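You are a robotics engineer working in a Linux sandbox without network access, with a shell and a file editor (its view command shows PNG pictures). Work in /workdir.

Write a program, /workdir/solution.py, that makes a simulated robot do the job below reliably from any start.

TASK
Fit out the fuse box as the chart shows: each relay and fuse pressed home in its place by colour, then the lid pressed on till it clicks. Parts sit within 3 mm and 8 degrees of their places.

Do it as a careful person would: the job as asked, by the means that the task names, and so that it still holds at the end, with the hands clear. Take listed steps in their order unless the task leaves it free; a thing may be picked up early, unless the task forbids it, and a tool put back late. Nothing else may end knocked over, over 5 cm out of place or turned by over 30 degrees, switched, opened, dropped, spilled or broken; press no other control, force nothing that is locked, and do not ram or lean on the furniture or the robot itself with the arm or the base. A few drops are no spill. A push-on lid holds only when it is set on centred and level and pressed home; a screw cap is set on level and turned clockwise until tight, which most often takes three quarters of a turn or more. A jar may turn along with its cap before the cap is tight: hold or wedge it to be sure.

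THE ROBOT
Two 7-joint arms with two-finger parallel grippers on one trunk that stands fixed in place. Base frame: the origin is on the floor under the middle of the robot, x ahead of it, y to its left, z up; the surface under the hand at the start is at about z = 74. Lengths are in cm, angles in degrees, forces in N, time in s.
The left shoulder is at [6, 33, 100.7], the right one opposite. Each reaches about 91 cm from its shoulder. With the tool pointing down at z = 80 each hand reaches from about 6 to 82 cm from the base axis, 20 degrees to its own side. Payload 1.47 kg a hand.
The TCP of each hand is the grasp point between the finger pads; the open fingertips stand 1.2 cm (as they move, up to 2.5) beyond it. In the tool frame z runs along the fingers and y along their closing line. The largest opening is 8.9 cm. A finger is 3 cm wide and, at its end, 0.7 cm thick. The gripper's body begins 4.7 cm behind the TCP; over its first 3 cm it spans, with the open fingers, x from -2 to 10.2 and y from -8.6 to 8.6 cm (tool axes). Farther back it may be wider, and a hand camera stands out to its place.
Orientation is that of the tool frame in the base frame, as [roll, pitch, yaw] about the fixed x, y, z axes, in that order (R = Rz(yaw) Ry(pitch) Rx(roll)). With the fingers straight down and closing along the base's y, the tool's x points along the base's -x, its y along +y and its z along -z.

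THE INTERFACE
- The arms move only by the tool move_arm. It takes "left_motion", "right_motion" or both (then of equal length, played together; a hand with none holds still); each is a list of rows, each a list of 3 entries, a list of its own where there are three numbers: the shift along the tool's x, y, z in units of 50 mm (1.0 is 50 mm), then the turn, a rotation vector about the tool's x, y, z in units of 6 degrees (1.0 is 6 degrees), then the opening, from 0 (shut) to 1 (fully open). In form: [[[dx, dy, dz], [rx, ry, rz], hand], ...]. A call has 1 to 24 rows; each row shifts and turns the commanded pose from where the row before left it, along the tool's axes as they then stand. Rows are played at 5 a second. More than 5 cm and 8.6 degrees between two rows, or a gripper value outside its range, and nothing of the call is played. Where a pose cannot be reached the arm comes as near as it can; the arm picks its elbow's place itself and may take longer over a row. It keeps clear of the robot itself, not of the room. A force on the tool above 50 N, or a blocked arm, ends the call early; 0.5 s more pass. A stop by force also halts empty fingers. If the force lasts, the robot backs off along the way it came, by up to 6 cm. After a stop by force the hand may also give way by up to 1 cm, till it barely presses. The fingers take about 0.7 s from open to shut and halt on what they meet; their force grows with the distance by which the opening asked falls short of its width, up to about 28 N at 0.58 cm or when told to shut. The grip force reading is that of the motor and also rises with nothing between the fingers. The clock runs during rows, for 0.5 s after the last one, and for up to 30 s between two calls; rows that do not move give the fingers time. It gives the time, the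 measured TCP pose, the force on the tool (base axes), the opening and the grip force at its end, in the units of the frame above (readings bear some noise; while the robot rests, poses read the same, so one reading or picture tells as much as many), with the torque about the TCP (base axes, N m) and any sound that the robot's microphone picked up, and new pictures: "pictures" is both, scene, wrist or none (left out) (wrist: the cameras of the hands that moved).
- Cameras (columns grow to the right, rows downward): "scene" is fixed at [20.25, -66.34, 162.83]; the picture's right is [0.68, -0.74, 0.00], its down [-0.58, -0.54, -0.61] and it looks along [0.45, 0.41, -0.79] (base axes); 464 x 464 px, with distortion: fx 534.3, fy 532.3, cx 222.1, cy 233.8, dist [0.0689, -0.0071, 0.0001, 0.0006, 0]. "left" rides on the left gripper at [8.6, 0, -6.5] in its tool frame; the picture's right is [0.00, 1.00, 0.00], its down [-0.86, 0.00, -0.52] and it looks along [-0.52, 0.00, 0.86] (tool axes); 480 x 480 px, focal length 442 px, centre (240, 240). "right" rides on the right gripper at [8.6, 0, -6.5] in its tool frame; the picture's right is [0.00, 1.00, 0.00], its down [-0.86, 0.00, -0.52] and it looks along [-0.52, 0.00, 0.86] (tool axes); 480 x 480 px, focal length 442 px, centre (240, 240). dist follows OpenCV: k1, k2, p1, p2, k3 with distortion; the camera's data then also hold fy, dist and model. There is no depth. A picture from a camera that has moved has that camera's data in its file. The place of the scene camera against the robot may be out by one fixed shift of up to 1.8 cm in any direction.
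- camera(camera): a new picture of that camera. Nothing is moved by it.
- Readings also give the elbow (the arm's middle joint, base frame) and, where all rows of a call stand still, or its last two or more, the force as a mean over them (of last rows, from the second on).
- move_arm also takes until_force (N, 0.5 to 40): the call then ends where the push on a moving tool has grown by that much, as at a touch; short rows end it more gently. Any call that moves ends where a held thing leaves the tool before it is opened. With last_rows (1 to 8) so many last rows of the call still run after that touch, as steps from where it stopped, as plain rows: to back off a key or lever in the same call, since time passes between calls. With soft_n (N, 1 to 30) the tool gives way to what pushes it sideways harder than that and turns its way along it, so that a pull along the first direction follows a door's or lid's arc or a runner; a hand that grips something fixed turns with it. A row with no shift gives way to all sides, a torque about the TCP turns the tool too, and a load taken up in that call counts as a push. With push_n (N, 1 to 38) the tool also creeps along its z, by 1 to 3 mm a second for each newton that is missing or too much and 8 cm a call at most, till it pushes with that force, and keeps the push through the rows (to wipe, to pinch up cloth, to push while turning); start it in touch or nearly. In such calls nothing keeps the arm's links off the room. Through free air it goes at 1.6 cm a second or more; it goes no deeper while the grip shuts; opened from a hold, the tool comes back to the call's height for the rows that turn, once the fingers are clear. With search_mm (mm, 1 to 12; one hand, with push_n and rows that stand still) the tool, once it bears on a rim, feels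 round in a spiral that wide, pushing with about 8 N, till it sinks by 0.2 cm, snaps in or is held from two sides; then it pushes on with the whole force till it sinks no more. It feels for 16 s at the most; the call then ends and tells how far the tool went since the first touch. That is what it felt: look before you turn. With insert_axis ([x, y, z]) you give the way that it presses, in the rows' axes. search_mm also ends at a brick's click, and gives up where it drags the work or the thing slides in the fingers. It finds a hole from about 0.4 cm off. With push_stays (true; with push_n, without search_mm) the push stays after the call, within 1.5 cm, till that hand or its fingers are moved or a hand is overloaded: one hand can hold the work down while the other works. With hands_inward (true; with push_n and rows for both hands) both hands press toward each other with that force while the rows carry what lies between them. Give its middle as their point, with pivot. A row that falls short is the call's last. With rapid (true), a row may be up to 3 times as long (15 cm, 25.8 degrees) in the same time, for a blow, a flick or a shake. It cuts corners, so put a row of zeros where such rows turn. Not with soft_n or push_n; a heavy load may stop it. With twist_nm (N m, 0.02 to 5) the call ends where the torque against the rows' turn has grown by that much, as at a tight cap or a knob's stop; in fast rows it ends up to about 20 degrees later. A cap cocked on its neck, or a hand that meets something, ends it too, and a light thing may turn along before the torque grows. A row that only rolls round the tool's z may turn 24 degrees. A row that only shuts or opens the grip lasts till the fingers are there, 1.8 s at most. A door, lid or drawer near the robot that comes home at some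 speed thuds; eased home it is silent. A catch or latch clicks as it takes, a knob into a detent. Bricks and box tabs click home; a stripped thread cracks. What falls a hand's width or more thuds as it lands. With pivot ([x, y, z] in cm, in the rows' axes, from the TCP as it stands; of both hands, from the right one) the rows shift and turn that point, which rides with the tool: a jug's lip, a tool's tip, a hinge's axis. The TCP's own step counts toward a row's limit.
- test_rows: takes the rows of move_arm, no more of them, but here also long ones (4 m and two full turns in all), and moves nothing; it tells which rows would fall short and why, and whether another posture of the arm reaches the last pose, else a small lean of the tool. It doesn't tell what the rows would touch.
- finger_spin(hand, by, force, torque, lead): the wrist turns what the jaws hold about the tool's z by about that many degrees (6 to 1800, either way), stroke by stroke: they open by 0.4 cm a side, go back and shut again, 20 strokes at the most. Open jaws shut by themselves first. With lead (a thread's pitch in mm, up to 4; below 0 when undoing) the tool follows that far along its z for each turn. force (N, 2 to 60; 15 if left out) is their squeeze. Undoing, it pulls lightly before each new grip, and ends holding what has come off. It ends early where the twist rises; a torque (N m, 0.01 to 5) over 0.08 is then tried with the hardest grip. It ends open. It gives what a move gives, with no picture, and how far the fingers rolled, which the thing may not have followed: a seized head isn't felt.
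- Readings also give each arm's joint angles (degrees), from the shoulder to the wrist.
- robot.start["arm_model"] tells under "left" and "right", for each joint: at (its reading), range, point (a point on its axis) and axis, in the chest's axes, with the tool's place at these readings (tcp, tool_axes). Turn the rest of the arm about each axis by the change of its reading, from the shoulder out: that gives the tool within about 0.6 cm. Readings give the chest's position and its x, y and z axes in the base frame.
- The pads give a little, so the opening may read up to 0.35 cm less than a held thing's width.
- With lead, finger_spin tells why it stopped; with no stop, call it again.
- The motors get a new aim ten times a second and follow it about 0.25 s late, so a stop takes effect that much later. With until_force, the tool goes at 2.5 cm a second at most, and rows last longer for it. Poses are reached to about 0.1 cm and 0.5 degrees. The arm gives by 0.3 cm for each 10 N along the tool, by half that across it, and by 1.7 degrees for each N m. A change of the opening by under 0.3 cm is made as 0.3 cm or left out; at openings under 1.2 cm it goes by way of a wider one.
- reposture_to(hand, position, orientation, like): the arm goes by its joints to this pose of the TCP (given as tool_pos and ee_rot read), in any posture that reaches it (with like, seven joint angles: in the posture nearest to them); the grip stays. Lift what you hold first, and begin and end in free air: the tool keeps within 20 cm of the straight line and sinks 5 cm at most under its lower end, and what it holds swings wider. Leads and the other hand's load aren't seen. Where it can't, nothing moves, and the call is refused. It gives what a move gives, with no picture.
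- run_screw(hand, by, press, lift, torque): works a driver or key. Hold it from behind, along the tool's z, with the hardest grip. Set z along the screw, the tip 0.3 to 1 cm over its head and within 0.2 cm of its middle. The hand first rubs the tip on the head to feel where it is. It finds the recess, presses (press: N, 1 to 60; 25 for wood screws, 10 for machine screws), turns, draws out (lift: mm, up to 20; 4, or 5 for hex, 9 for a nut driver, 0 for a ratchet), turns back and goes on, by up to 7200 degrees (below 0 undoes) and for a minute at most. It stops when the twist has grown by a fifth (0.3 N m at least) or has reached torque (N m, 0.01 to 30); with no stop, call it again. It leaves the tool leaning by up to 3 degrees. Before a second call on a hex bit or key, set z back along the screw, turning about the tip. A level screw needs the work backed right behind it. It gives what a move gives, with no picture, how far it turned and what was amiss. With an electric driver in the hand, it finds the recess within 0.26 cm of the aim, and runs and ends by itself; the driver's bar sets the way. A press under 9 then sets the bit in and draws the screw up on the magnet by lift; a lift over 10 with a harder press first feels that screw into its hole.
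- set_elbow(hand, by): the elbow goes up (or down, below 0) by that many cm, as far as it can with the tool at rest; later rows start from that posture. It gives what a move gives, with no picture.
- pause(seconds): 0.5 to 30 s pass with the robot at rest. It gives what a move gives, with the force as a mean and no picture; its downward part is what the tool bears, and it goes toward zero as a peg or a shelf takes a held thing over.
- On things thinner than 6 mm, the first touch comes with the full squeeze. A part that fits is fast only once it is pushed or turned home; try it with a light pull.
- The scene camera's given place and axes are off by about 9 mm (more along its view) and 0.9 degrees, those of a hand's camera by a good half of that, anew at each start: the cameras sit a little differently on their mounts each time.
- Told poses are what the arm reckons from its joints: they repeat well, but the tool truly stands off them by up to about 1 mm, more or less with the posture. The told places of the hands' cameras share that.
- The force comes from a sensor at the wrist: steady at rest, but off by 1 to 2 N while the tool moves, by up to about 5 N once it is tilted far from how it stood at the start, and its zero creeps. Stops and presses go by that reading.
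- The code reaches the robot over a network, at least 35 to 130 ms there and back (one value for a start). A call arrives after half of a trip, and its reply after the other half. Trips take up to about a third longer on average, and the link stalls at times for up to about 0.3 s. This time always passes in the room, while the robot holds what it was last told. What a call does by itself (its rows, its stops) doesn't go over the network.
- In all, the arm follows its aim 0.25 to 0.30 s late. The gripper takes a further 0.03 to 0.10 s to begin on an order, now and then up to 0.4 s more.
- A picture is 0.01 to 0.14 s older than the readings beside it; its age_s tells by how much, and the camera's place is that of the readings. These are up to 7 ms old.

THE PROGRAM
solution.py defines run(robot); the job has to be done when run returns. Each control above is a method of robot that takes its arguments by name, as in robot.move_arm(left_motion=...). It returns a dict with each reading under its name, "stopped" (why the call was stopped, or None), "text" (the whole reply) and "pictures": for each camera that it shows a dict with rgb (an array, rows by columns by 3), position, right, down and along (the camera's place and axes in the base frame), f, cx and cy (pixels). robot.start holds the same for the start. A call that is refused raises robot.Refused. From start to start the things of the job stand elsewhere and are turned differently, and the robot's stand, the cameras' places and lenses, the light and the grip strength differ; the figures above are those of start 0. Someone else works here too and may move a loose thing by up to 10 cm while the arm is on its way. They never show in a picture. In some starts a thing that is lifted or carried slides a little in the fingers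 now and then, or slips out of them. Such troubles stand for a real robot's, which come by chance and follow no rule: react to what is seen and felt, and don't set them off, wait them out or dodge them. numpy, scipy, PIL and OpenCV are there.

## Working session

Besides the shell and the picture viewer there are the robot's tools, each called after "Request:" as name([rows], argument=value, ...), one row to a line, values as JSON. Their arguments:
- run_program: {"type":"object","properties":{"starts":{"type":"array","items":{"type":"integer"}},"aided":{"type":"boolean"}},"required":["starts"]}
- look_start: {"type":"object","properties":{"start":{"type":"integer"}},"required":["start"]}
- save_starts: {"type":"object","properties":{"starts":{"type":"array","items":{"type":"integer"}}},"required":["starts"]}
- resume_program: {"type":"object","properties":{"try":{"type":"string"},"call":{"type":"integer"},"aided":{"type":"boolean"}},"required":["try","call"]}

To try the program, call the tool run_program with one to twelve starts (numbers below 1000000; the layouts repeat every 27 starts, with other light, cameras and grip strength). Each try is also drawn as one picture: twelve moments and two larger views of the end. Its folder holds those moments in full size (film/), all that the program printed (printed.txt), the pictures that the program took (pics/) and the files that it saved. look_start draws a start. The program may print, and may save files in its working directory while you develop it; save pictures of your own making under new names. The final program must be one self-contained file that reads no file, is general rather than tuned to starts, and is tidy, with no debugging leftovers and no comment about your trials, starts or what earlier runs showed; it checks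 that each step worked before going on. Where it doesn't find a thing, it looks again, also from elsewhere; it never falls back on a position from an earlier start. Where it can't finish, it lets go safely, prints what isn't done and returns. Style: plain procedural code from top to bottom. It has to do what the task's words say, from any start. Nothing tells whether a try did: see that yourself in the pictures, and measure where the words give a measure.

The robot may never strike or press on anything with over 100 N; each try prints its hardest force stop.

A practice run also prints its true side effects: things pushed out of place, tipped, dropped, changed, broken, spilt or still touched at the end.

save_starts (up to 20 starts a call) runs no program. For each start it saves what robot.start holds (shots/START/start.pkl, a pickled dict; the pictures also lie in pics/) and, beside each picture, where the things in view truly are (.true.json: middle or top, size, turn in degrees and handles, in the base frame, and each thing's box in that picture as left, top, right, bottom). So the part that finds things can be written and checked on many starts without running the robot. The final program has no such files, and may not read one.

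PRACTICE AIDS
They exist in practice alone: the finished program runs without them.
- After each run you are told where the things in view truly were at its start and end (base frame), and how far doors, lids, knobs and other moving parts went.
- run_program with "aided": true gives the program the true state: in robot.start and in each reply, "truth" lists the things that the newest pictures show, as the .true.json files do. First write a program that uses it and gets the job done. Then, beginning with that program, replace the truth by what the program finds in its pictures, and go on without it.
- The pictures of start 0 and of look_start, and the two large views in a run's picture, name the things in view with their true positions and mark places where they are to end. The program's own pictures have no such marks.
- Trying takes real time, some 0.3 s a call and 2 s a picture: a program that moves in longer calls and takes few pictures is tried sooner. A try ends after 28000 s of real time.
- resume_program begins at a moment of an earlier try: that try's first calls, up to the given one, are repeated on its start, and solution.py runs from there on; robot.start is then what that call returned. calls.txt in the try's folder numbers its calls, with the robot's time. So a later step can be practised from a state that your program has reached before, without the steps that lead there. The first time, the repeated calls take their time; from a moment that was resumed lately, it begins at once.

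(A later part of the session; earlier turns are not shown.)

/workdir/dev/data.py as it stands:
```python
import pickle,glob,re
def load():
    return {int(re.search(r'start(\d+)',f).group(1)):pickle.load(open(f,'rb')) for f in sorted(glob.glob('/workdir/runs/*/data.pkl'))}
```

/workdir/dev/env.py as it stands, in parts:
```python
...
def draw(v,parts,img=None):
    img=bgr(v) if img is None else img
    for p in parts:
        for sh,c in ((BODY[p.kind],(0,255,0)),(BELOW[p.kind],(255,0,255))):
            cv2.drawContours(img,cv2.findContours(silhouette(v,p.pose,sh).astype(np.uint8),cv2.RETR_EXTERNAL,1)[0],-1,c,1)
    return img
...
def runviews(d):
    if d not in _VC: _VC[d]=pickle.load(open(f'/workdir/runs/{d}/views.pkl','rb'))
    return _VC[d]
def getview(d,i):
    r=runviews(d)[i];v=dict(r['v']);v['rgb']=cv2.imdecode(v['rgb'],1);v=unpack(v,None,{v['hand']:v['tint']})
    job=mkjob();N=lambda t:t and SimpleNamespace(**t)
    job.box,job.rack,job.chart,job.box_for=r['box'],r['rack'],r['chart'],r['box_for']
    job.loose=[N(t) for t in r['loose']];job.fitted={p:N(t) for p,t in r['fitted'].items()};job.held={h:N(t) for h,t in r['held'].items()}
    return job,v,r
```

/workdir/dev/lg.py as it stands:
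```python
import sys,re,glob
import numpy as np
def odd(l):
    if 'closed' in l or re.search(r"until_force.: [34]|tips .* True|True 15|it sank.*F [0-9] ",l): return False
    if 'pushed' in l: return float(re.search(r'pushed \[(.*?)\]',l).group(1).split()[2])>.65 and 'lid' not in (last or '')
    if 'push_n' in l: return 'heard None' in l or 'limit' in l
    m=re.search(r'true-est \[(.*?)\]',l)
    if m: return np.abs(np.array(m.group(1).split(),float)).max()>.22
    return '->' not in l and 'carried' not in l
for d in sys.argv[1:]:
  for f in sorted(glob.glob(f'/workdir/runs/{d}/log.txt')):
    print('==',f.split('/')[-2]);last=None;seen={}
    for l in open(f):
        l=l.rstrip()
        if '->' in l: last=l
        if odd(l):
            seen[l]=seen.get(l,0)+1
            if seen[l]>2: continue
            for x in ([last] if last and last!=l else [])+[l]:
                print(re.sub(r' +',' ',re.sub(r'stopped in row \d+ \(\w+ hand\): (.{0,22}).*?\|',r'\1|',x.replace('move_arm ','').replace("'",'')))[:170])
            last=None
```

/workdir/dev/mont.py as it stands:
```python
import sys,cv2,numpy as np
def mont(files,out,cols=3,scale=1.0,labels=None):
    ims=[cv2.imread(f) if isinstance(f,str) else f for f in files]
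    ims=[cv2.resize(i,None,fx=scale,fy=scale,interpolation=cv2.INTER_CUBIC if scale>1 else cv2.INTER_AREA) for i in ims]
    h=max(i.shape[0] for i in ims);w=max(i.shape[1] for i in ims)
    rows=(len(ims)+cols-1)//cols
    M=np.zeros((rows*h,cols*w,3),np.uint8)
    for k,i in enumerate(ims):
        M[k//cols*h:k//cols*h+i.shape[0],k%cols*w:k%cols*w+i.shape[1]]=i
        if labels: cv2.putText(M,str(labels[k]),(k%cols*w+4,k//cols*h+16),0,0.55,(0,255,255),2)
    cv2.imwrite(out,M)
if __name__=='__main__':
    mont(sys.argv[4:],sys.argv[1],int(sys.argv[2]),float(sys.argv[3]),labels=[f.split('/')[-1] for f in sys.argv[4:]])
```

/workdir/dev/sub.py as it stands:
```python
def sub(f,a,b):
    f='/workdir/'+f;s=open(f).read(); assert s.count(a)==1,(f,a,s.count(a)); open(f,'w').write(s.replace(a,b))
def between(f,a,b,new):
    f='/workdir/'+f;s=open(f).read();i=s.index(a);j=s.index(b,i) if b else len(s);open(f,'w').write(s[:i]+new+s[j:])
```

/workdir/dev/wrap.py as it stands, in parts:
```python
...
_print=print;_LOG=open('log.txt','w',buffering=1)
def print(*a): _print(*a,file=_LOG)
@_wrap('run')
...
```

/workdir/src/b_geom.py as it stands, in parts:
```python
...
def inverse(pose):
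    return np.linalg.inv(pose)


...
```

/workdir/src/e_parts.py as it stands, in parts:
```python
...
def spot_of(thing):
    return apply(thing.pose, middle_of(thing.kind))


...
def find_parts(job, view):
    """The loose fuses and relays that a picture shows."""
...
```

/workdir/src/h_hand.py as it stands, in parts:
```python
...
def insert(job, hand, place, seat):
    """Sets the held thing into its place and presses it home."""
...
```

Request:
run_program(starts=[1,3,4,8,10,12,13,15,18,19,20,22], aided=true)

```text
start 1: the program ran to its end; ended at 1058 s after 594 calls; force stops 2, the hardest at 66 N; side effects: none; picture: runs/016_start1/film.png
truly, at the start (base frame, cm): green fuse middle [54.2, 8.5, 76.1], turned 90.0 degrees; blue fuse middle [58.8, 4.9, 76.1], turned 90.0 degrees; yellow fuse middle [39.1, 6.8, 74.4], turned 97.0 degrees; red fuse middle [58.8, 8.5, 76.1], turned 90.0 degrees; orange fuse middle [44.2, -8.4, 74.4], turned 177.0 degrees; orange fuse middle [66.5, 21.9, 74.4], turned -112.0 degrees; green fuse middle [51.2, -2.4, 74.4], turned 89.0 degrees; blue fuse middle [58.8, 1.3, 76.1], turned 90.0 degrees; yellow fuse middle [44.2, 12.7, 74.4], turned -67.0 degrees; black relay middle [71.1, 2.7, 75.4], turned 101.0 degrees; grey relay middle [76.1, 18.1, 75.4], turned -135.0 degrees; white relay middle [64.9, 0.3, 75.4], turned -167.0 degrees; brown relay middle [69.4, 9.1, 75.4], turned -73.0 degrees; fuse box lid middle [52.9, -59.7, 77.1], turned 86.0 degrees; purple fuse middle [58.8, 12.1, 76.1], turned 90.0 degrees
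truly, at the end (base frame, cm): orange fuse middle [58.6, -27.2, 78.9], turned 90.0 degrees; fuse box lid middle [63.0, -20.0, 80.3], turned -90.0 degrees; purple fuse middle [58.8, 12.1, 76.1], turned 90.0 degrees
fitted 14 real 1046 cpu 113

start 3: the program ran to its end; ended at 814 s after 439 calls; force stops 1, the hardest at 50 N; side effects: fb fuse8 is still touched; picture: runs/016_start3/film.png
truly, at the start (base frame, cm): green fuse middle [59.2, 13.5, 76.1], turned 90.0 degrees; blue fuse middle [63.8, 9.9, 76.1], turned 90.0 degrees; yellow fuse middle [44.7, 19.0, 74.4], turned 36.0 degrees; red fuse middle [63.8, 13.5, 76.1], turned 90.0 degrees; orange fuse middle [45.8, -5.5, 74.4], turned 117.0 degrees; orange fuse middle [73.3, 22.2, 74.4], turned -78.0 degrees; green fuse middle [59.2, 9.9, 76.1], turned 90.0 degrees; blue fuse middle [63.0, 2.5, 74.4], turned 176.0 degrees; yellow fuse middle [59.2, 17.1, 76.1], turned 90.0 degrees; black relay middle [74.9, 10.2, 75.4], turned 167.0 degrees; grey relay middle [79.2, 20.2, 75.4], turned -11.0 degrees; white relay middle [81.3, -0.9, 75.4], turned -32.0 degrees; brown relay middle [71.3, 15.9, 75.9], turned 72.0 degrees; fuse box lid middle [59.2, -44.9, 77.1], turned -64.0 degrees; purple fuse middle [63.8, 17.1, 76.1], turned 90.0 degrees
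truly, at the end (base frame, cm): green fuse middle [67.6, -13.2, 78.9], turned 90.0 degrees; blue fuse middle [67.6, -16.8, 78.9], turned 90.0 degrees; yellow fuse middle [44.7, 19.0, 74.4], turned 36.0 degrees; red fuse middle [63.8, 13.5, 76.1], turned 90.0 degrees; orange fuse middle [45.8, -5.5, 74.4], turned 117.0 degrees; orange fuse middle [67.6, -9.6, 78.9], turned 90.0 degrees; green fuse middle [63.6, -7.8, 78.9], turned 90.0 degrees; blue fuse middle [62.8, 2.5, 74.5], turned -178.0 degrees; yellow fuse middle [67.6, -20.4, 78.9], turned 90.0 degrees; black relay middle [72.2, -7.5, 79.2], turned 90.0 degrees; grey relay middle [72.2, -12.5, 79.2], turned 90.0 degrees; white relay middle [72.2, -17.4, 79.2], turned 90.0 degrees; brown relay middle [72.2, -22.5, 79.2], turned 90.0 degrees; fuse box lid middle [59.2, -44.9, 77.1], turned -64.0 degrees; purple fuse middle [63.8, 17.1, 76.1], turned 90.0 degrees; fuse chart middle [96.1, -22.0, 87.3], turned -87.0 degrees
CRASH TypeError("print() got an unexpected keyword argument 'sep'") <FrameSummary file solution.py, line 1508 in attempt>
fitted 9 real 851 cpu 98

start 4: the program ran to its end; ended at 257 s after 142 calls; force stops 1, the hardest at 50 N; side effects: none; picture: runs/016_start4/film.png
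truly, at the start (base frame, cm): green fuse middle [54.2, -1.5, 76.1], turned 90.0 degrees; blue fuse middle [58.8, -5.1, 76.1], turned 90.0 degrees; yellow fuse middle [55.1, 13.7, 74.4], turned 126.0 degrees; red fuse middle [58.8, -1.5, 76.1], turned 90.0 degrees; orange fuse middle [45.6, -10.4, 74.4], turned -55.0 degrees; orange fuse middle [58.8, 5.7, 76.1], turned 90.0 degrees; green fuse middle [54.2, -5.1, 76.1], turned 90.0 degrees; blue fuse middle [58.8, -8.7, 76.1], turned 90.0 degrees; yellow fuse middle [33.2, -4.7, 74.4], turned -57.0 degrees; black relay middle [79.8, -13.9, 75.4], turned -3.0 degrees; grey relay middle [61.5, 15.5, 75.4], turned -20.0 degrees; white relay middle [67.7, -7.5, 75.4], turned -49.0 degrees; brown relay middle [66.0, 2.7, 75.4], turned -93.0 degrees; fuse box lid middle [53.0, -64.7, 77.1], turned -117.0 degrees; purple fuse middle [58.8, 2.1, 76.1], turned 90.0 degrees
truly, at the end (base frame, cm): 
CRASH TypeError("print() got an unexpected keyword argument 'sep'") <FrameSummary file solution.py, line 1508 in attempt>
fitted 1 real 391 cpu 56

start 8: the program ran to its end; ended at 255 s after 140 calls; force stops 0; side effects: none; picture: runs/016_start8/film.png
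truly, at the start (base frame, cm): green fuse middle [54.2, 8.5, 76.1], turned 90.0 degrees; blue fuse middle [58.8, 4.9, 76.1], turned 90.0 degrees; yellow fuse middle [41.1, 14.2, 74.4], turned -120.0 degrees; red fuse middle [58.8, 8.5, 76.1], turned 90.0 degrees; orange fuse middle [48.4, -9.2, 74.4], turned 174.0 degrees; orange fuse middle [64.2, 21.5, 74.4], turned 30.0 degrees; green fuse middle [54.2, 4.9, 76.1], turned 90.0 degrees; blue fuse middle [58.8, 1.3, 76.1], turned 90.0 degrees; yellow fuse middle [52.9, 23.3, 74.4], turned 2.0 degrees; black relay middle [74.2, 7.4, 75.4], turned -74.0 degrees; grey relay middle [70.3, 15.7, 75.4], turned 105.0 degrees; white relay middle [78.3, -13.7, 75.4], turned 76.0 degrees; brown relay middle [80.0, 2.3, 75.4], turned 165.0 degrees; fuse box lid middle [62.0, -50.9, 77.1], turned -51.0 degrees; purple fuse middle [58.8, 12.1, 76.1], turned 90.0 degrees
truly, at the end (base frame, cm): green fuse middle [54.2, 8.5, 76.1], turned 90.0 degrees; blue fuse middle [58.8, 4.9, 76.1], turned 90.0 degrees; yellow fuse middle [41.1, 14.2, 74.4], turned -120.0 degrees; orange fuse middle [48.4, -9.2, 74.4], turned 174.0 degrees; green fuse middle [54.2, 4.9, 76.1], turned 90.0 degrees; blue fuse middle [57.0, 1.3, 76.1], turned 90.0 degrees; yellow fuse middle [52.9, 23.3, 74.4], turned 2.0 degrees; black relay middle [67.2, -12.5, 79.2], turned 90.0 degrees; grey relay middle [66.3, -3.9, 75.4], turned -83.0 degrees; white relay middle [78.3, -13.7, 75.4], turned 76.0 degrees; brown relay middle [80.0, 2.3, 75.4], turned 165.0 degrees; fuse box lid middle [62.0, -50.9, 77.1], turned -51.0 degrees; fuse chart middle [94.4, -25.2, 87.3], turned -91.0 degrees
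CRASH TypeError("print() got an unexpected keyword argument 'sep'") <FrameSummary file solution.py, line 1508 in attempt>
fitted 1 real 383 cpu 59

start 10: the program ran to its end; ended at 978 s after 576 calls; force stops 1, the hardest at 52 N; side effects: none; picture: runs/016_start10/film.png
truly, at the start (base frame, cm): green fuse middle [54.2, 8.5, 76.1], turned 90.0 degrees; blue fuse middle [58.8, 4.9, 76.1], turned 90.0 degrees; yellow fuse middle [66.6, 10.7, 74.4], turned -162.0 degrees; red fuse middle [58.8, 8.5, 76.1], turned 90.0 degrees; orange fuse middle [45.6, -10.3, 74.4], turned 21.0 degrees; orange fuse middle [56.0, 20.7, 74.4], turned -96.0 degrees; green fuse middle [54.2, 4.9, 76.1], turned 90.0 degrees; blue fuse middle [65.3, -0.7, 74.4], turned -172.0 degrees; yellow fuse middle [35.5, -3.5, 74.4], turned -61.0 degrees; black relay middle [75.3, -6.0, 75.4], turned -92.0 degrees; grey relay middle [79.1, 25.5, 75.4], turned 8.0 degrees; white relay middle [72.4, 0.5, 75.4], turned -24.0 degrees; brown relay middle [72.7, 14.6, 75.4], turned -71.0 degrees; fuse box lid middle [60.2, -56.9, 77.1], turned 103.0 degrees; purple fuse middle [58.8, 12.1, 76.1], turned 90.0 degrees
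truly, at the end (base frame, cm): green fuse middle [62.6, -18.2, 78.9], turned 90.0 degrees; blue fuse middle [62.6, -21.8, 78.9], turned 90.0 degrees; yellow fuse middle [62.6, -25.4, 78.9], turned 90.0 degrees; red fuse middle [58.6, -23.6, 78.9], turned 90.0 degrees; orange fuse middle [62.6, -14.6, 78.9], turned 90.0 degrees; orange fuse middle [58.6, -27.2, 78.9], turned 90.0 degrees; green fuse middle [58.6, -12.8, 78.9], turned 90.0 degrees; blue fuse middle [58.6, -16.4, 78.9], turned 90.0 degrees; yellow fuse middle [58.6, -20.0, 78.9], turned 90.0 degrees; brown relay middle [67.2, -27.5, 79.2], turned 90.0 degrees; fuse box lid middle [63.0, -20.0, 80.3], turned -90.0 degrees
fitted 14 real 979 cpu 98

start 12: the program ran to its end; ended at 513 s after 286 calls; force stops 0; side effects: none; picture: runs/016_start12/film.png
truly, at the start (base frame, cm): green fuse middle [41.9, -3.1, 74.4], turned 179.0 degrees; blue fuse middle [70.5, 5.1, 74.4], turned 22.0 degrees; yellow fuse middle [42.5, 6.3, 74.4], turned 137.0 degrees; red fuse middle [63.8, 8.5, 76.1], turned 90.0 degrees; orange fuse middle [50.6, -13.1, 74.4], turned 77.0 degrees; orange fuse middle [69.4, 16.3, 74.4], turned 171.0 degrees; green fuse middle [59.2, 4.9, 76.1], turned 90.0 degrees; blue fuse middle [71.3, -5.0, 74.8], turned 103.0 degrees; yellow fuse middle [56.1, -4.4, 74.4], turned 61.0 degrees; black relay middle [77.2, 4.5, 75.4], turned -163.0 degrees; grey relay middle [80.7, 19.9, 75.4], turned -63.0 degrees; white relay middle [81.4, -13.1, 75.4], turned -52.0 degrees; brown relay middle [80.0, 11.3, 75.4], turned -107.0 degrees; fuse box lid middle [62.7, -53.0, 77.1], turned 21.0 degrees; purple fuse middle [63.8, 12.1, 76.1], turned 90.0 degrees
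truly, at the end (base frame, cm): green fuse middle [41.9, -3.1, 74.4], turned 179.0 degrees; blue fuse middle [70.5, 5.1, 74.4], turned 22.0 degrees; yellow fuse middle [42.5, 6.3, 74.4], turned 137.0 degrees; red fuse middle [63.8, 8.5, 76.1], turned 90.0 degrees; orange fuse middle [50.6, -13.1, 74.4], turned 77.0 degrees; orange fuse middle [69.4, 16.3, 74.4], turned 171.0 degrees; green fuse middle [59.2, 4.9, 76.1], turned 90.0 degrees; blue fuse middle [71.3, -5.0, 74.8], turned 103.0 degrees; yellow fuse middle [56.1, -4.4, 74.4], turned 61.0 degrees; black relay middle [72.2, -12.5, 79.2], turned 90.0 degrees; grey relay middle [72.2, -17.5, 79.2], turned 90.0 degrees; white relay middle [72.2, -22.5, 79.2], turned 90.0 degrees; brown relay middle [45.5, 23.0, 75.8], turned 138.0 degrees; fuse box lid middle [62.7, -53.0, 77.1], turned 21.0 degrees; purple fuse middle [63.8, 12.1, 76.1], turned 90.0 degrees
CRASH TypeError("print() got an unexpected keyword argument 'sep'") <FrameSummary file solution.py, line 1508 in attempt>
fitted 3 real 593 cpu 82

start 13: the program ran to its end; ended at 1109 s after 627 calls; force stops 0; side effects: none; picture: runs/016_start13/film.png
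truly, at the start (base frame, cm): green fuse middle [54.2, 13.5, 76.1], turned 90.0 degrees; blue fuse middle [67.0, 6.0, 74.4], turned 149.0 degrees; yellow fuse middle [54.2, 20.7, 76.1], turned 90.0 degrees; red fuse middle [58.8, 13.5, 76.1], turned 90.0 degrees; orange fuse middle [54.2, 6.3, 76.1], turned 90.0 degrees; orange fuse middle [62.1, 27.3, 74.4], turned 148.0 degrees; green fuse middle [54.2, 9.9, 76.1], turned 90.0 degrees; blue fuse middle [58.8, 6.3, 76.1], turned 90.0 degrees; yellow fuse middle [54.2, 17.1, 76.1], turned 90.0 degrees; black relay middle [74.7, 4.9, 75.4], turned 103.0 degrees; grey relay middle [82.5, 14.9, 75.4], turned 142.0 degrees; white relay middle [79.4, -12.5, 75.4], turned 142.0 degrees; brown relay middle [66.5, 13.9, 75.4], turned -168.0 degrees; fuse box lid middle [65.0, -48.2, 77.1], turned -156.0 degrees; purple fuse middle [58.8, 17.1, 76.1], turned 90.0 degrees
truly, at the end (base frame, cm): yellow fuse middle [58.6, -15.0, 78.9], turned 90.0 degrees; red fuse middle [58.6, -18.6, 78.9], turned 90.0 degrees; orange fuse middle [62.6, -9.6, 78.9], turned 90.0 degrees; orange fuse middle [58.6, -22.2, 78.9], turned 90.0 degrees; green fuse middle [62.6, -13.2, 78.9], turned 90.0 degrees; blue fuse middle [62.6, -16.8, 78.9], turned 90.0 degrees; yellow fuse middle [62.6, -20.4, 78.9], turned 90.0 degrees; black relay middle [67.2, -7.5, 79.2], turned 90.0 degrees; grey relay middle [67.2, -12.5, 79.2], turned 91.0 degrees; white relay middle [67.2, -17.5, 79.2], turned 90.0 degrees; brown relay middle [67.3, -22.4, 79.2], turned 90.0 degrees; fuse box lid middle [65.0, -48.2, 77.1], turned -156.0 degrees; purple fuse middle [58.8, 17.1, 76.1], turned 90.0 degrees
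fitted 11 real 1089 cpu 129

start 15: the program ran to its end; ended at 288 s after 153 calls; force stops 0; side effects: none; picture: runs/016_start15/film.png
truly, at the start (base frame, cm): green fuse middle [54.2, 8.5, 76.1], turned 90.0 degrees; blue fuse middle [58.8, 4.9, 76.1], turned 90.0 degrees; yellow fuse middle [65.7, 20.0, 74.4], turned -59.0 degrees; red fuse middle [58.8, 8.5, 76.1], turned 90.0 degrees; orange fuse middle [54.2, 1.3, 76.1], turned 90.0 degrees; orange fuse middle [56.3, 25.5, 74.4], turned -58.0 degrees; green fuse middle [41.5, -0.5, 74.4], turned -180.0 degrees; blue fuse middle [58.8, 1.3, 76.1], turned 90.0 degrees; yellow fuse middle [46.6, 13.1, 74.4], turned 165.0 degrees; black relay middle [75.7, 0.5, 75.4], turned 92.0 degrees; grey relay middle [67.8, 27.3, 75.4], turned 171.0 degrees; white relay middle [68.2, 2.5, 75.4], turned 52.0 degrees; brown relay middle [66.5, 13.9, 75.4], turned 167.0 degrees; fuse box lid middle [58.1, -59.3, 77.1], turned 75.0 degrees; purple fuse middle [58.8, 12.1, 76.1], turned 90.0 degrees
truly, at the end (base frame, cm): green fuse middle [54.2, 8.5, 76.1], turned 90.0 degrees; blue fuse middle [58.8, 4.9, 76.1], turned 90.0 degrees; yellow fuse middle [65.7, 20.0, 74.4], turned -59.0 degrees; red fuse middle [58.8, 8.5, 76.1], turned 90.0 degrees; orange fuse middle [54.2, 1.3, 76.1], turned 90.0 degrees; orange fuse middle [56.3, 25.5, 74.4], turned -58.0 degrees; green fuse middle [41.5, -0.5, 74.4], turned -180.0 degrees; blue fuse middle [58.8, 1.3, 76.1], turned 90.0 degrees; yellow fuse middle [46.6, 13.1, 74.4], turned 165.0 degrees; black relay middle [67.2, -12.5, 79.2], turned 90.0 degrees; grey relay middle [43.2, -21.6, 75.8], turned -37.0 degrees; white relay middle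 [68.2, 2.5, 75.4], turned 52.0 degrees; brown relay middle [66.5, 13.9, 75.4], turned 167.0 degrees; fuse box lid middle [58.1, -59.3, 77.1], turned 75.0 degrees; purple fuse middle [58.8, 12.1, 76.1], turned 90.0 degrees; fuse chart middle [92.1, -17.1, 87.3], turned -100.0 degrees
CRASH TypeError("print() got an unexpected keyword argument 'sep'") <FrameSummary file solution.py, line 1508 in attempt>
fitted 1 real 410 cpu 63

start 18: the program ran to its end; ended at 432 s after 239 calls; force stops 1, the hardest at 50 N; side effects: none; picture: runs/016_start18/film.png
truly, at the start (base frame, cm): green fuse middle [59.2, 13.5, 76.1], turned 90.0 degrees; blue fuse middle [63.8, 9.9, 76.1], turned 90.0 degrees; yellow fuse middle [60.0, 26.2, 74.4], turned 83.0 degrees; red fuse middle [63.8, 13.5, 76.1], turned 90.0 degrees; orange fuse middle [48.0, -3.8, 74.4], turned 63.0 degrees; orange fuse middle [63.8, 20.7, 76.1], turned 90.0 degrees; green fuse middle [48.5, 9.9, 74.4], turned 34.0 degrees; blue fuse middle [65.0, -1.3, 75.0], turned 119.0 degrees; yellow fuse middle [51.2, 17.9, 74.4], turned 2.0 degrees; black relay middle [76.4, 10.0, 75.4], turned 35.0 degrees; grey relay middle [70.7, 31.1, 75.4], turned -65.0 degrees; white relay middle [82.0, 2.4, 75.4], turned 50.0 degrees; brown relay middle [72.3, 18.1, 75.4], turned -81.0 degrees; fuse box lid middle [67.0, -48.3, 77.1], turned -122.0 degrees; purple fuse middle [63.8, 17.1, 76.1], turned 90.0 degrees
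truly, at the end (base frame, cm): green fuse middle [59.2, 13.5, 76.1], turned 90.0 degrees; blue fuse middle [63.8, 9.9, 76.1], turned 90.0 degrees; yellow fuse middle [60.0, 26.2, 74.4], turned 83.0 degrees; red fuse middle [63.8, 13.5, 76.1], turned 90.0 degrees; orange fuse middle [48.0, -3.8, 74.4], turned 63.0 degrees; orange fuse middle [63.8, 20.7, 76.1], turned 90.0 degrees; green fuse middle [48.5, 9.9, 74.4], turned 34.0 degrees; yellow fuse middle [51.2, 17.9, 74.4], turned 2.0 degrees; black relay middle [72.2, -7.5, 79.2], turned 90.0 degrees; grey relay middle [72.2, -12.5, 79.2], turned 91.0 degrees; white relay middle [72.2, -17.5, 79.2], turned 90.0 degrees; brown relay middle [74.2, 10.2, 75.4], turned -90.0 degrees; fuse box lid middle [67.0, -48.3, 77.1], turned -122.0 degrees; purple fuse middle [63.8, 17.1, 76.1], turned 90.0 degrees; thermostat box middle [103.0, 47.0, 77.5], turned -93.0 degrees
CRASH TypeError("print() got an unexpected keyword argument 'sep'") <FrameSummary file solution.py, line 1508 in attempt>
fitted 3 real 531 cpu 70

start 19: the program ran to its end; ended at 168 s after 99 calls; force stops 0; side effects: none; picture: runs/016_start19/film.png
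truly, at the start (base frame, cm): green fuse middle [54.2, 18.5, 76.1], turned 90.0 degrees; blue fuse middle [58.8, 14.9, 76.1], turned 90.0 degrees; yellow fuse middle [54.2, 25.7, 76.1], turned 90.0 degrees; red fuse middle [58.8, 18.5, 76.1], turned 90.0 degrees; orange fuse middle [48.0, -1.9, 74.4], turned -97.0 degrees; orange fuse middle [66.3, 27.2, 74.4], turned 78.0 degrees; green fuse middle [36.2, 11.6, 74.4], turned -154.0 degrees; blue fuse middle [51.4, 4.4, 74.4], turned -15.0 degrees; yellow fuse middle [45.9, 21.3, 74.4], turned 4.0 degrees; black relay middle [79.0, 10.7, 75.4], turned 52.0 degrees; grey relay middle [65.5, 20.7, 75.4], turned -114.0 degrees; white relay middle [76.5, 3.3, 75.4], turned -108.0 degrees; brown relay middle [86.0, 12.1, 75.4], turned -93.0 degrees; fuse box lid middle [58.2, -40.5, 77.1], turned -162.0 degrees; purple fuse middle [58.8, 22.1, 76.1], turned 90.0 degrees
truly, at the end (base frame, cm): orange fuse middle [48.0, -1.9, 74.4], turned -97.0 degrees; green fuse middle [36.2, 11.6, 74.4], turned -154.0 degrees; black relay middle [78.1, 16.2, 75.4], turned 48.0 degrees; white relay middle [76.5, 3.3, 75.4], turned -108.0 degrees; brown relay middle [86.0, 12.1, 75.4], turned -93.0 degrees; fuse box lid middle [58.2, -40.5, 77.1], turned -162.0 degrees; fuse chart middle [92.9, -14.7, 87.3], turned -87.0 degrees
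CRASH TypeError("print() got an unexpected keyword argument 'sep'") <FrameSummary file solution.py, line 1508 in attempt>
fitted 0 real 299 cpu 44

start 20: the program ran to its end; ended at 518 s after 280 calls; force stops 0; side effects: none; picture: runs/016_start20/film.png
truly, at the start (base frame, cm): green fuse middle [59.2, 18.5, 76.1], turned 90.0 degrees; blue fuse middle [63.8, 14.9, 76.1], turned 90.0 degrees; yellow fuse middle [36.4, 25.2, 74.4], turned 154.0 degrees; red fuse middle [63.8, 18.5, 76.1], turned 90.0 degrees; orange fuse middle [52.9, -2.4, 74.4], turned -161.0 degrees; orange fuse middle [70.4, 33.6, 74.4], turned -162.0 degrees; green fuse middle [52.9, 7.5, 74.4], turned -35.0 degrees; blue fuse middle [68.4, 7.9, 74.4], turned -163.0 degrees; yellow fuse middle [40.5, 11.5, 74.4], turned -51.0 degrees; black relay middle [74.3, 13.1, 75.9], turned 88.0 degrees; grey relay middle [83.3, 20.9, 75.4], turned -75.0 degrees; white relay middle [77.5, 7.3, 75.4], turned 117.0 degrees; brown relay middle [74.8, 23.0, 75.9], turned 119.0 degrees; fuse box lid middle [71.2, -46.1, 77.1], turned 7.0 degrees; purple fuse middle [63.8, 22.1, 76.1], turned 90.0 degrees
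truly, at the end (base frame, cm): blue fuse middle [63.8, 14.9, 76.1], turned 90.0 degrees; red fuse middle [63.8, 18.5, 76.1], turned 90.0 degrees; orange fuse middle [52.9, -2.4, 74.4], turned -161.0 degrees; orange fuse middle [70.4, 33.6, 74.4], turned -162.0 degrees; grey relay middle [72.2, -7.5, 79.2], turned 90.0 degrees; white relay middle [72.2, -12.5, 79.2], turned 90.0 degrees; brown relay middle [72.2, -17.5, 79.6], turned 90.0 degrees; fuse box lid middle [71.2, -46.1, 77.1], turned 7.0 degrees; fuse chart middle [98.6, -16.7, 87.3], turned -94.0 degrees
CRASH TypeError("print() got an unexpected keyword argument 'sep'") <FrameSummary file solution.py, line 1508 in attempt>
fitted 3 real 591 cpu 76

start 22: the program ran to its end; ended at 594 s after 322 calls; force stops 0; side effects: none; picture: runs/016_start22/film.png
truly, at the start (base frame, cm): green fuse middle [54.2, 8.5, 76.1], turned 90.0 degrees; blue fuse middle [58.8, 4.9, 76.1], turned 90.0 degrees; yellow fuse middle [46.5, 13.2, 74.4], turned -29.0 degrees; red fuse middle [58.8, 8.5, 76.1], turned 90.0 degrees; orange fuse middle [42.0, 3.7, 74.4], turned 142.0 degrees; orange fuse middle [48.4, 20.3, 74.4], turned -45.0 degrees; green fuse middle [54.2, 4.9, 76.1], turned 90.0 degrees; blue fuse middle [58.8, 1.3, 76.1], turned 90.0 degrees; yellow fuse middle [54.2, 12.1, 76.1], turned 90.0 degrees; black relay middle [84.0, 3.7, 75.4], turned 15.0 degrees; grey relay middle [66.7, 17.0, 75.4], turned -145.0 degrees; white relay middle [70.8, 0.8, 75.4], turned -150.0 degrees; brown relay middle [73.1, 10.5, 75.4], turned 14.0 degrees; fuse box lid middle [68.6, -48.1, 77.1], turned 172.0 degrees; purple fuse middle [58.8, 12.1, 76.1], turned 90.0 degrees
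truly, at the end (base frame, cm): green fuse middle [54.2, 8.5, 76.1], turned 90.0 degrees; blue fuse middle [58.8, 4.9, 76.1], turned 90.0 degrees; yellow fuse middle [46.5, 13.2, 74.4], turned -29.0 degrees; red fuse middle [58.8, 8.5, 76.1], turned 90.0 degrees; orange fuse middle [42.0, -1.8, 74.4], turned 19.0 degrees; orange fuse middle [48.4, 20.3, 74.4], turned -45.0 degrees; green fuse middle [54.2, 4.9, 76.1], turned 90.0 degrees; blue fuse middle [58.8, 1.3, 76.1], turned 90.0 degrees; yellow fuse middle [54.2, 12.1, 76.1], turned 90.0 degrees; black relay middle [67.2, -12.5, 79.2], turned 90.0 degrees; grey relay middle [67.2, -17.5, 79.2], turned 90.0 degrees; white relay middle [67.2, -22.5, 79.2], turned 90.0 degrees; brown relay middle [67.2, -27.5, 79.2], turned 90.0 degrees; fuse box lid middle [68.6, -48.1, 77.1], turned 172.0 degrees; purple fuse middle [58.8, 12.1, 76.1], turned 90.0 degrees; fuse chart middle [92.8, -25.4, 87.3], turned -88.0 degrees
CRASH TypeError("print() got an unexpected keyword argument 'sep'") <FrameSummary file solution.py, line 1508 in attempt>
fitted 4 real 662 cpu 74
```

```bash
cd /workdir && sed -i 's/def print(\*a): _print(\*a,file=_LOG)/def print(*a,**k): _print(*a,file=_LOG,**k)/' dev/wrap.py && python - <<'E'
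import sys;sys.path.insert(0,'dev')
from sub import *
sub('dev/lg.py',"def odd(l):","def odd(l):\n    if re.match(r'\\s|$|Traceback|During|TypeErr',l): return False")
E
python dev/lg.py '016_*' | cut -c1-150
```

```text
== 016_start1
[180 c100] R1 black upright [ 47.09 -17.91 76.43] true-est [-0.09 0.01 0.05] tilt 0 yaw -0 -> fit_in right cost 1.4 tilt -0 open 4.0 cpu 0 v27 k97
[234 c125] {push_n: 32} the force on the tool | heard snap F 1 []
[325 c175] R2 grey upright [ 46.87 -18.11 76.43] true-est [0.03 0.11 0.05] tilt 0 yaw -0 -> fit_in right cost 0.5 tilt 0 open 4.0 cpu 0 v36 k170
[367 c199] {push_n: 32} the force on the tool | heard snap F 1 []
[952 c532] F5 orange flat [44.91 -8.49 74.41] true-est [-0.08 0.06 0.03] tilt 87 yaw -0 -> hand_over left cost 3.2 tilt 0 open 4.1 cpu 0 v89 k529
[1013 c569] inspect 0.72 0.2 15 v95
[1018 c572] lid black upright [ 52.95 -59.71 79.3 ] true-est [-0.05 0.01 -0. ] tilt 0 yaw -0 -> fit_in right cost 1.3 tilt -0 open 2.8 cpu 0 v96 k569
The fuse box is fitted out and its lid is on.
== 016_start10
[442 c260] R4 brown upright [45.06 -0.14 76.43] true-est [-0.06 0.04 0.05] tilt 0 yaw 1 -> fit_in right cost 1.2 tilt 0 open 4.0 cpu 0 v47 k256
[491 c286] {push_n: 29} the force on the tool | heard snap F 1 []
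[880 c516] F5 orange flat [45.09 -2.11 74.41] true-est [-0. -0.02 0.03] tilt 87 yaw -0 -> hand_over left cost 3.8 tilt -0 open 4.1 cpu 0 v85 k512
[918 c541] carried 0.9 true-est [ 0.01 -0.03 0.23] tilt 0 yaw 0 v89
[935 c552] inspect 0.76 0.04 14 v91
[940 c555] lid black upright [ 60.25 -56.98 79.3 ] true-est [-0.05 0.08 -0. ] tilt 0 yaw 0 -> fit_in right cost 1.2 tilt 0 open 2.8 cpu 0 v92 k552
The fuse box is fitted out and its lid is on.
== 016_start12
[500 c280] R4 brown upright [46.99 18.09 76.43] true-est [ 0.01 -0.09 0.05] tilt 0 yaw 0 -> fit_in right cost 1.0 tilt 0 open 4.0 cpu 0 v54 k275
<run_path>.Setback: the right hand has no proper grip on the brown relay
== 016_start13
[981 c539] F5 orange flat [62.63 26.85 74.41] true-est [0.01 0.12 0.03] tilt 87 yaw -1 -> hand_over left cost 3.1 tilt 0 open 4.1 cpu 0 v88 k535
F5: the part is not seen in its place
[1034 c575] inspect 0.35 0.0 15 v95
[1039 c578] F5 orange upright [ 58.65 -22.19 79.54] true-est [-0.05 -0.01 -0. ] tilt 0 yaw -0 -> fit_in right cost 0.6 tilt -0 open 2.1 cpu 0 v96 k575
[1049 c584] {} None | heard pop F 1 []
F5: the part is not seen in its place
[1071 c601] inspect 0.47 0.0 15 v101
[1076 c604] F5 orange upright [ 58.62 -22.19 79.54] true-est [-0.02 -0.01 -0. ] tilt 0 yaw -0 -> fit_in right cost 0.6 tilt 0 open 2.1 cpu 0 v102 k601
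[1086 c611] {} None | heard pop F 1 []
R4: the part is not seen in its place
[1106 c626] inspect 0.3 -0.26 17 v107
Not fitted: R4, F5, lid
== 016_start15
[267 c143] R2 grey flat [68.21 27.15 75.4 ] true-est [0.16 0.07 0. ] tilt 90 yaw -1 -> set_down left cost 1.4 tilt 0 open 4.0 cpu 5 v32 k139
[288 c153] reposture_to {} stopped (left hand): the held thing left the tool; the commanded pose | heard None F 1 []
<run_path>.Setback: stopped (left hand): the held thing left the tool; the commanded pose is now the measured one
== 016_start18
[116 c83] box [ 67.98 -15. 78.41] [ 67.93 -15. 78.44] rack [-6.51 28.51 -2.71] True 16 [blac, blac, blue, blue, brow, gree, gree, grey, grey, oran, or
[176 c107] R1 black upright [ 46.89 -18. 76.43] true-est [0.01 0. 0.05] tilt 0 yaw 0 -> fit_in right cost 0.8 tilt 5 open 4.0 cpu 0 v27 k103
[218 c128] {push_n: 26} the force on the tool | heard snap F 2 []
[418 c233] R4 brown flat [72.22 18.59 75.4 ] true-est [-0.01 0.07 0. ] tilt 90 yaw 0 -> set_down left cost 5.1 tilt 50 open 4.0 cpu 1 v46 k229
<run_path>.Setback: the left hand has no proper grip on the brown relay
== 016_start19
[154 c93] R1 black flat [78.68 10.21 75.4 ] true-est [-0.04 0.04 0. ] tilt 90 yaw 0 -> set_down right cost 5.6 tilt 45 open 4.0 cpu 1 v26 k90
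<run_path>.Setback: the right hand has no proper grip on the black relay
== 016_start20
[124 c84] box [68. -9.98 78.45] [67.96 -9.98 78.44] rack [-6.52 28.48 -2.75] True 16 [blac, blac, blue, blue, brow, gree, gree, grey, grey, oran, oran
[398 c215] R3 white upright [ 46.98 -17.99 76.43] true-est [ 0.02 -0.01 0.05] tilt 0 yaw -0 -> fit_in right cost 0.5 tilt -0 open 4.0 cpu 0 v43 k211
[414 c225] carried 2.81 true-est [ 0.06 -0. -0.35] tilt 0 yaw -0 v45
[425 c227] pushed [ 4.17 -2.57 0.75] 2.81 [0.4, 0.5, -0.6]
[450 c243] R4 brown upright [74.81 23.04 76.43] true-est [-0.01 -0.04 0.05] tilt 0 yaw -0 -> fit_in left cost 3.7 tilt 40 open 4.0 cpu 0 v46 k239
[505 c273] {push_n: 32} the arm was blocked; t| heard None F 2 []
[509 c275] {push_n: 36} the arm was blocked; t| heard None F 3 []
[512 c277] {push_n: 38} the arm was blocked; t| heard None F 5 []
[518 c280] tips 0.44 False
<run_path>.Setback: the brown relay did not go home
== 016_start22
[186 c101] R1 black upright [ 46.97 -18.13 76.43] true-est [-0.07 0.03 0.05] tilt 0 yaw 0 -> fit_in right cost 0.7 tilt -0 open 4.0 cpu 0 v26 k97
[202 c110] carried 2.8 true-est [-0.07 -0.08 -0.32] tilt 0 yaw 0 v28
[557 c302] F6 orange flat [42.44 3.21 74.41] true-est [0.06 0.1 0.03] tilt 87 yaw 0 -> hand_over left cost 3.1 tilt 0 open 4.1 cpu 0 v50 k298
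[588 c320] {} the held thing left th| heard None F 1 []
<run_path>.Setback: the fuse slipped out of the right hand
== 016_start3
[245 c136] R1 black upright [ 46.99 -18.09 76.43] true-est [ 0.01 -0.01 0.05] tilt 0 yaw 0 -> fit_in right cost 0.6 tilt 5 open 4.0 cpu 0 v32 k131
[288 c158] {push_n: 26} the force on the tool | heard snap F 4 []
[332 c186] R2 grey upright [46.91 3.92 76.43] true-est [0.09 0.08 0.05] tilt 0 yaw -0 -> fit_in right cost 0.9 tilt 0 open 4.0 cpu 0 v38 k183
[353 c198] carried 2.81 true-est [-0.11 0.05 -0.24] tilt 0 yaw -0 v40
[624 c335] F7 green upright [59.19 13.49 76.78] true-est [ 0.01 0.01 -0.05] tilt 0 yaw -1 -> fit_in right cost 0.7 tilt 5 open 2.1 cpu 0 v55 k331
[646 c347] carried 0.89 true-est [ 0.05 -0.25 -0.12] tilt 2 yaw -0 v57
[797 c433] F2 blue flat [63.59 2.38 74.41] true-est [0.04 0.08 0.03] tilt 87 yaw -0 -> set_down right cost 5.5 tilt 15 open 4.1 cpu 5 v67 k429
<run_path>.Setback: the right hand has no proper grip on the blue fuse
== 016_start4
[185 c104] R1 black upright [44.98 0. 76.43] true-est [ 0.02 -0. 0.05] tilt 0 yaw -0 -> fit_in right cost 0.7 tilt 0 open 4.0 cpu 0 v27 k100
[233 c127] {push_n: 32} the force on the tool | heard snap F 1 []
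[242 c134] R2 grey flat [61.01 15.88 75.4 ] true-est [-0.05 -0.19 0. ] tilt 90 yaw -1 -> set_down left cost 4.5 tilt 50 open 4.0 cpu 1 v30 k130
[257 c142] reposture_to {} stopped (left hand): the held thing left the tool; the commanded pose | heard None F 3 []
<run_path>.Setback: stopped (left hand): the held thing left the tool; the commanded pose is now the measured one
== 016_start8
[235 c133] R2 grey flat [70.39 15.16 75.4 ] true-est [ 0.06 -0.02 0. ] tilt 90 yaw 0 -> set_down left cost 1.6 tilt -0 open 4.0 cpu 8 v32 k129
[254 c140] reposture_to {} stopped (left hand): the held thing left the tool; the commanded pose | heard None F 0 []
<run_path>.Setback: stopped (left hand): the held thing left the tool; the commanded pose is now the measured one
```

```bash
cd /workdir/dev && cat > q3.py <<'E'
from env import *
I=[];L=[]
for d,i in (('016_start13',93),('016_start13',95),('016_start13',107),('016_start10',90)):
    job,v,r=getview(d,i);I.append(draw(v,job.fitted.values()));L.append(f'{d}:{i}')
for d in ('014_start5','016_start18','016_start20'):
    R=runviews(d);k=next(i for i,r in enumerate(R) if 'look_closely' in r['where'])
    job,v,r=getview(d,k);G=[t for t in job.loose if t.family=='plain']
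    print(d,[(t.colour,t.rest,spot_of(t),round(float(t.shade),2),round(t.share,2),round(t.doubt)) for t in G])
    mount={R[i]['v']['hand']:inverse(R[i]['v']['told'])@R[i]['v']['pose'] for i in range(len(R))}
    job.loose=[t for t in job.loose if t.kind=='lid']
    for i in list(range(7))+[k-1]:
        v=getview(d,i)[1];v.pose=v.told@mount[v.hand];P=[p for p in find_parts(job,v) if p.colour=='grey' and p.share<.75]
        if P: I.append(draw(v,P));L.append(f'{d}:{i}')
mont(I,'/workdir/v/a.png',4,0.8,L)
E
python q3.py
```

```text
014_start5 [('grey', 'flat', array([90.06,  1.52, 75.4 ]), -0.07, np.float64(0.5), 217), ('white', 'flat', array([76.54, -7.81, 75.4 ]), 0.68, np.float64(0.87), 70), ('black', 'flat', array([76.26, -0.66, 75.4 ]), -1.07, np.float64(0.71), 93), ('grey', 'flat', array([70.52,  9.82, 75.4 ]), 0.2, np.float64(0.75), 70)]
016_start18 [('grey', 'flat', array([70.39, 31.54, 75.4 ]), 0.23, np.float64(0.91), 65), ('black', 'flat', array([75.87,  9.73, 75.4 ]), -0.78, np.float64(0.58), 121), ('grey', 'flat', array([ 21.71, -28.79,  75.4 ]), -0.07, np.float64(0.44), 217), ('white', 'flat', array([81.51,  1.93, 75.4 ]), 0.58, np.float64(1.0), 79)]
016_start20 [('grey', 'flat', array([83.12, 21.42, 75.4 ]), 0.29, np.float64(0.97), 68), ('white', 'flat', array([77.76,  6.84, 75.4 ]), 0.64, np.float64(0.94), 79), ('black', 'upright', array([74.38, 13.19, 76.43]), -0.07, np.float64(0.59), 104), ('grey', 'flat', array([ 21.76, -27.08,  75.4 ]), -0.1, np.float64(0.5), 189)]
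```

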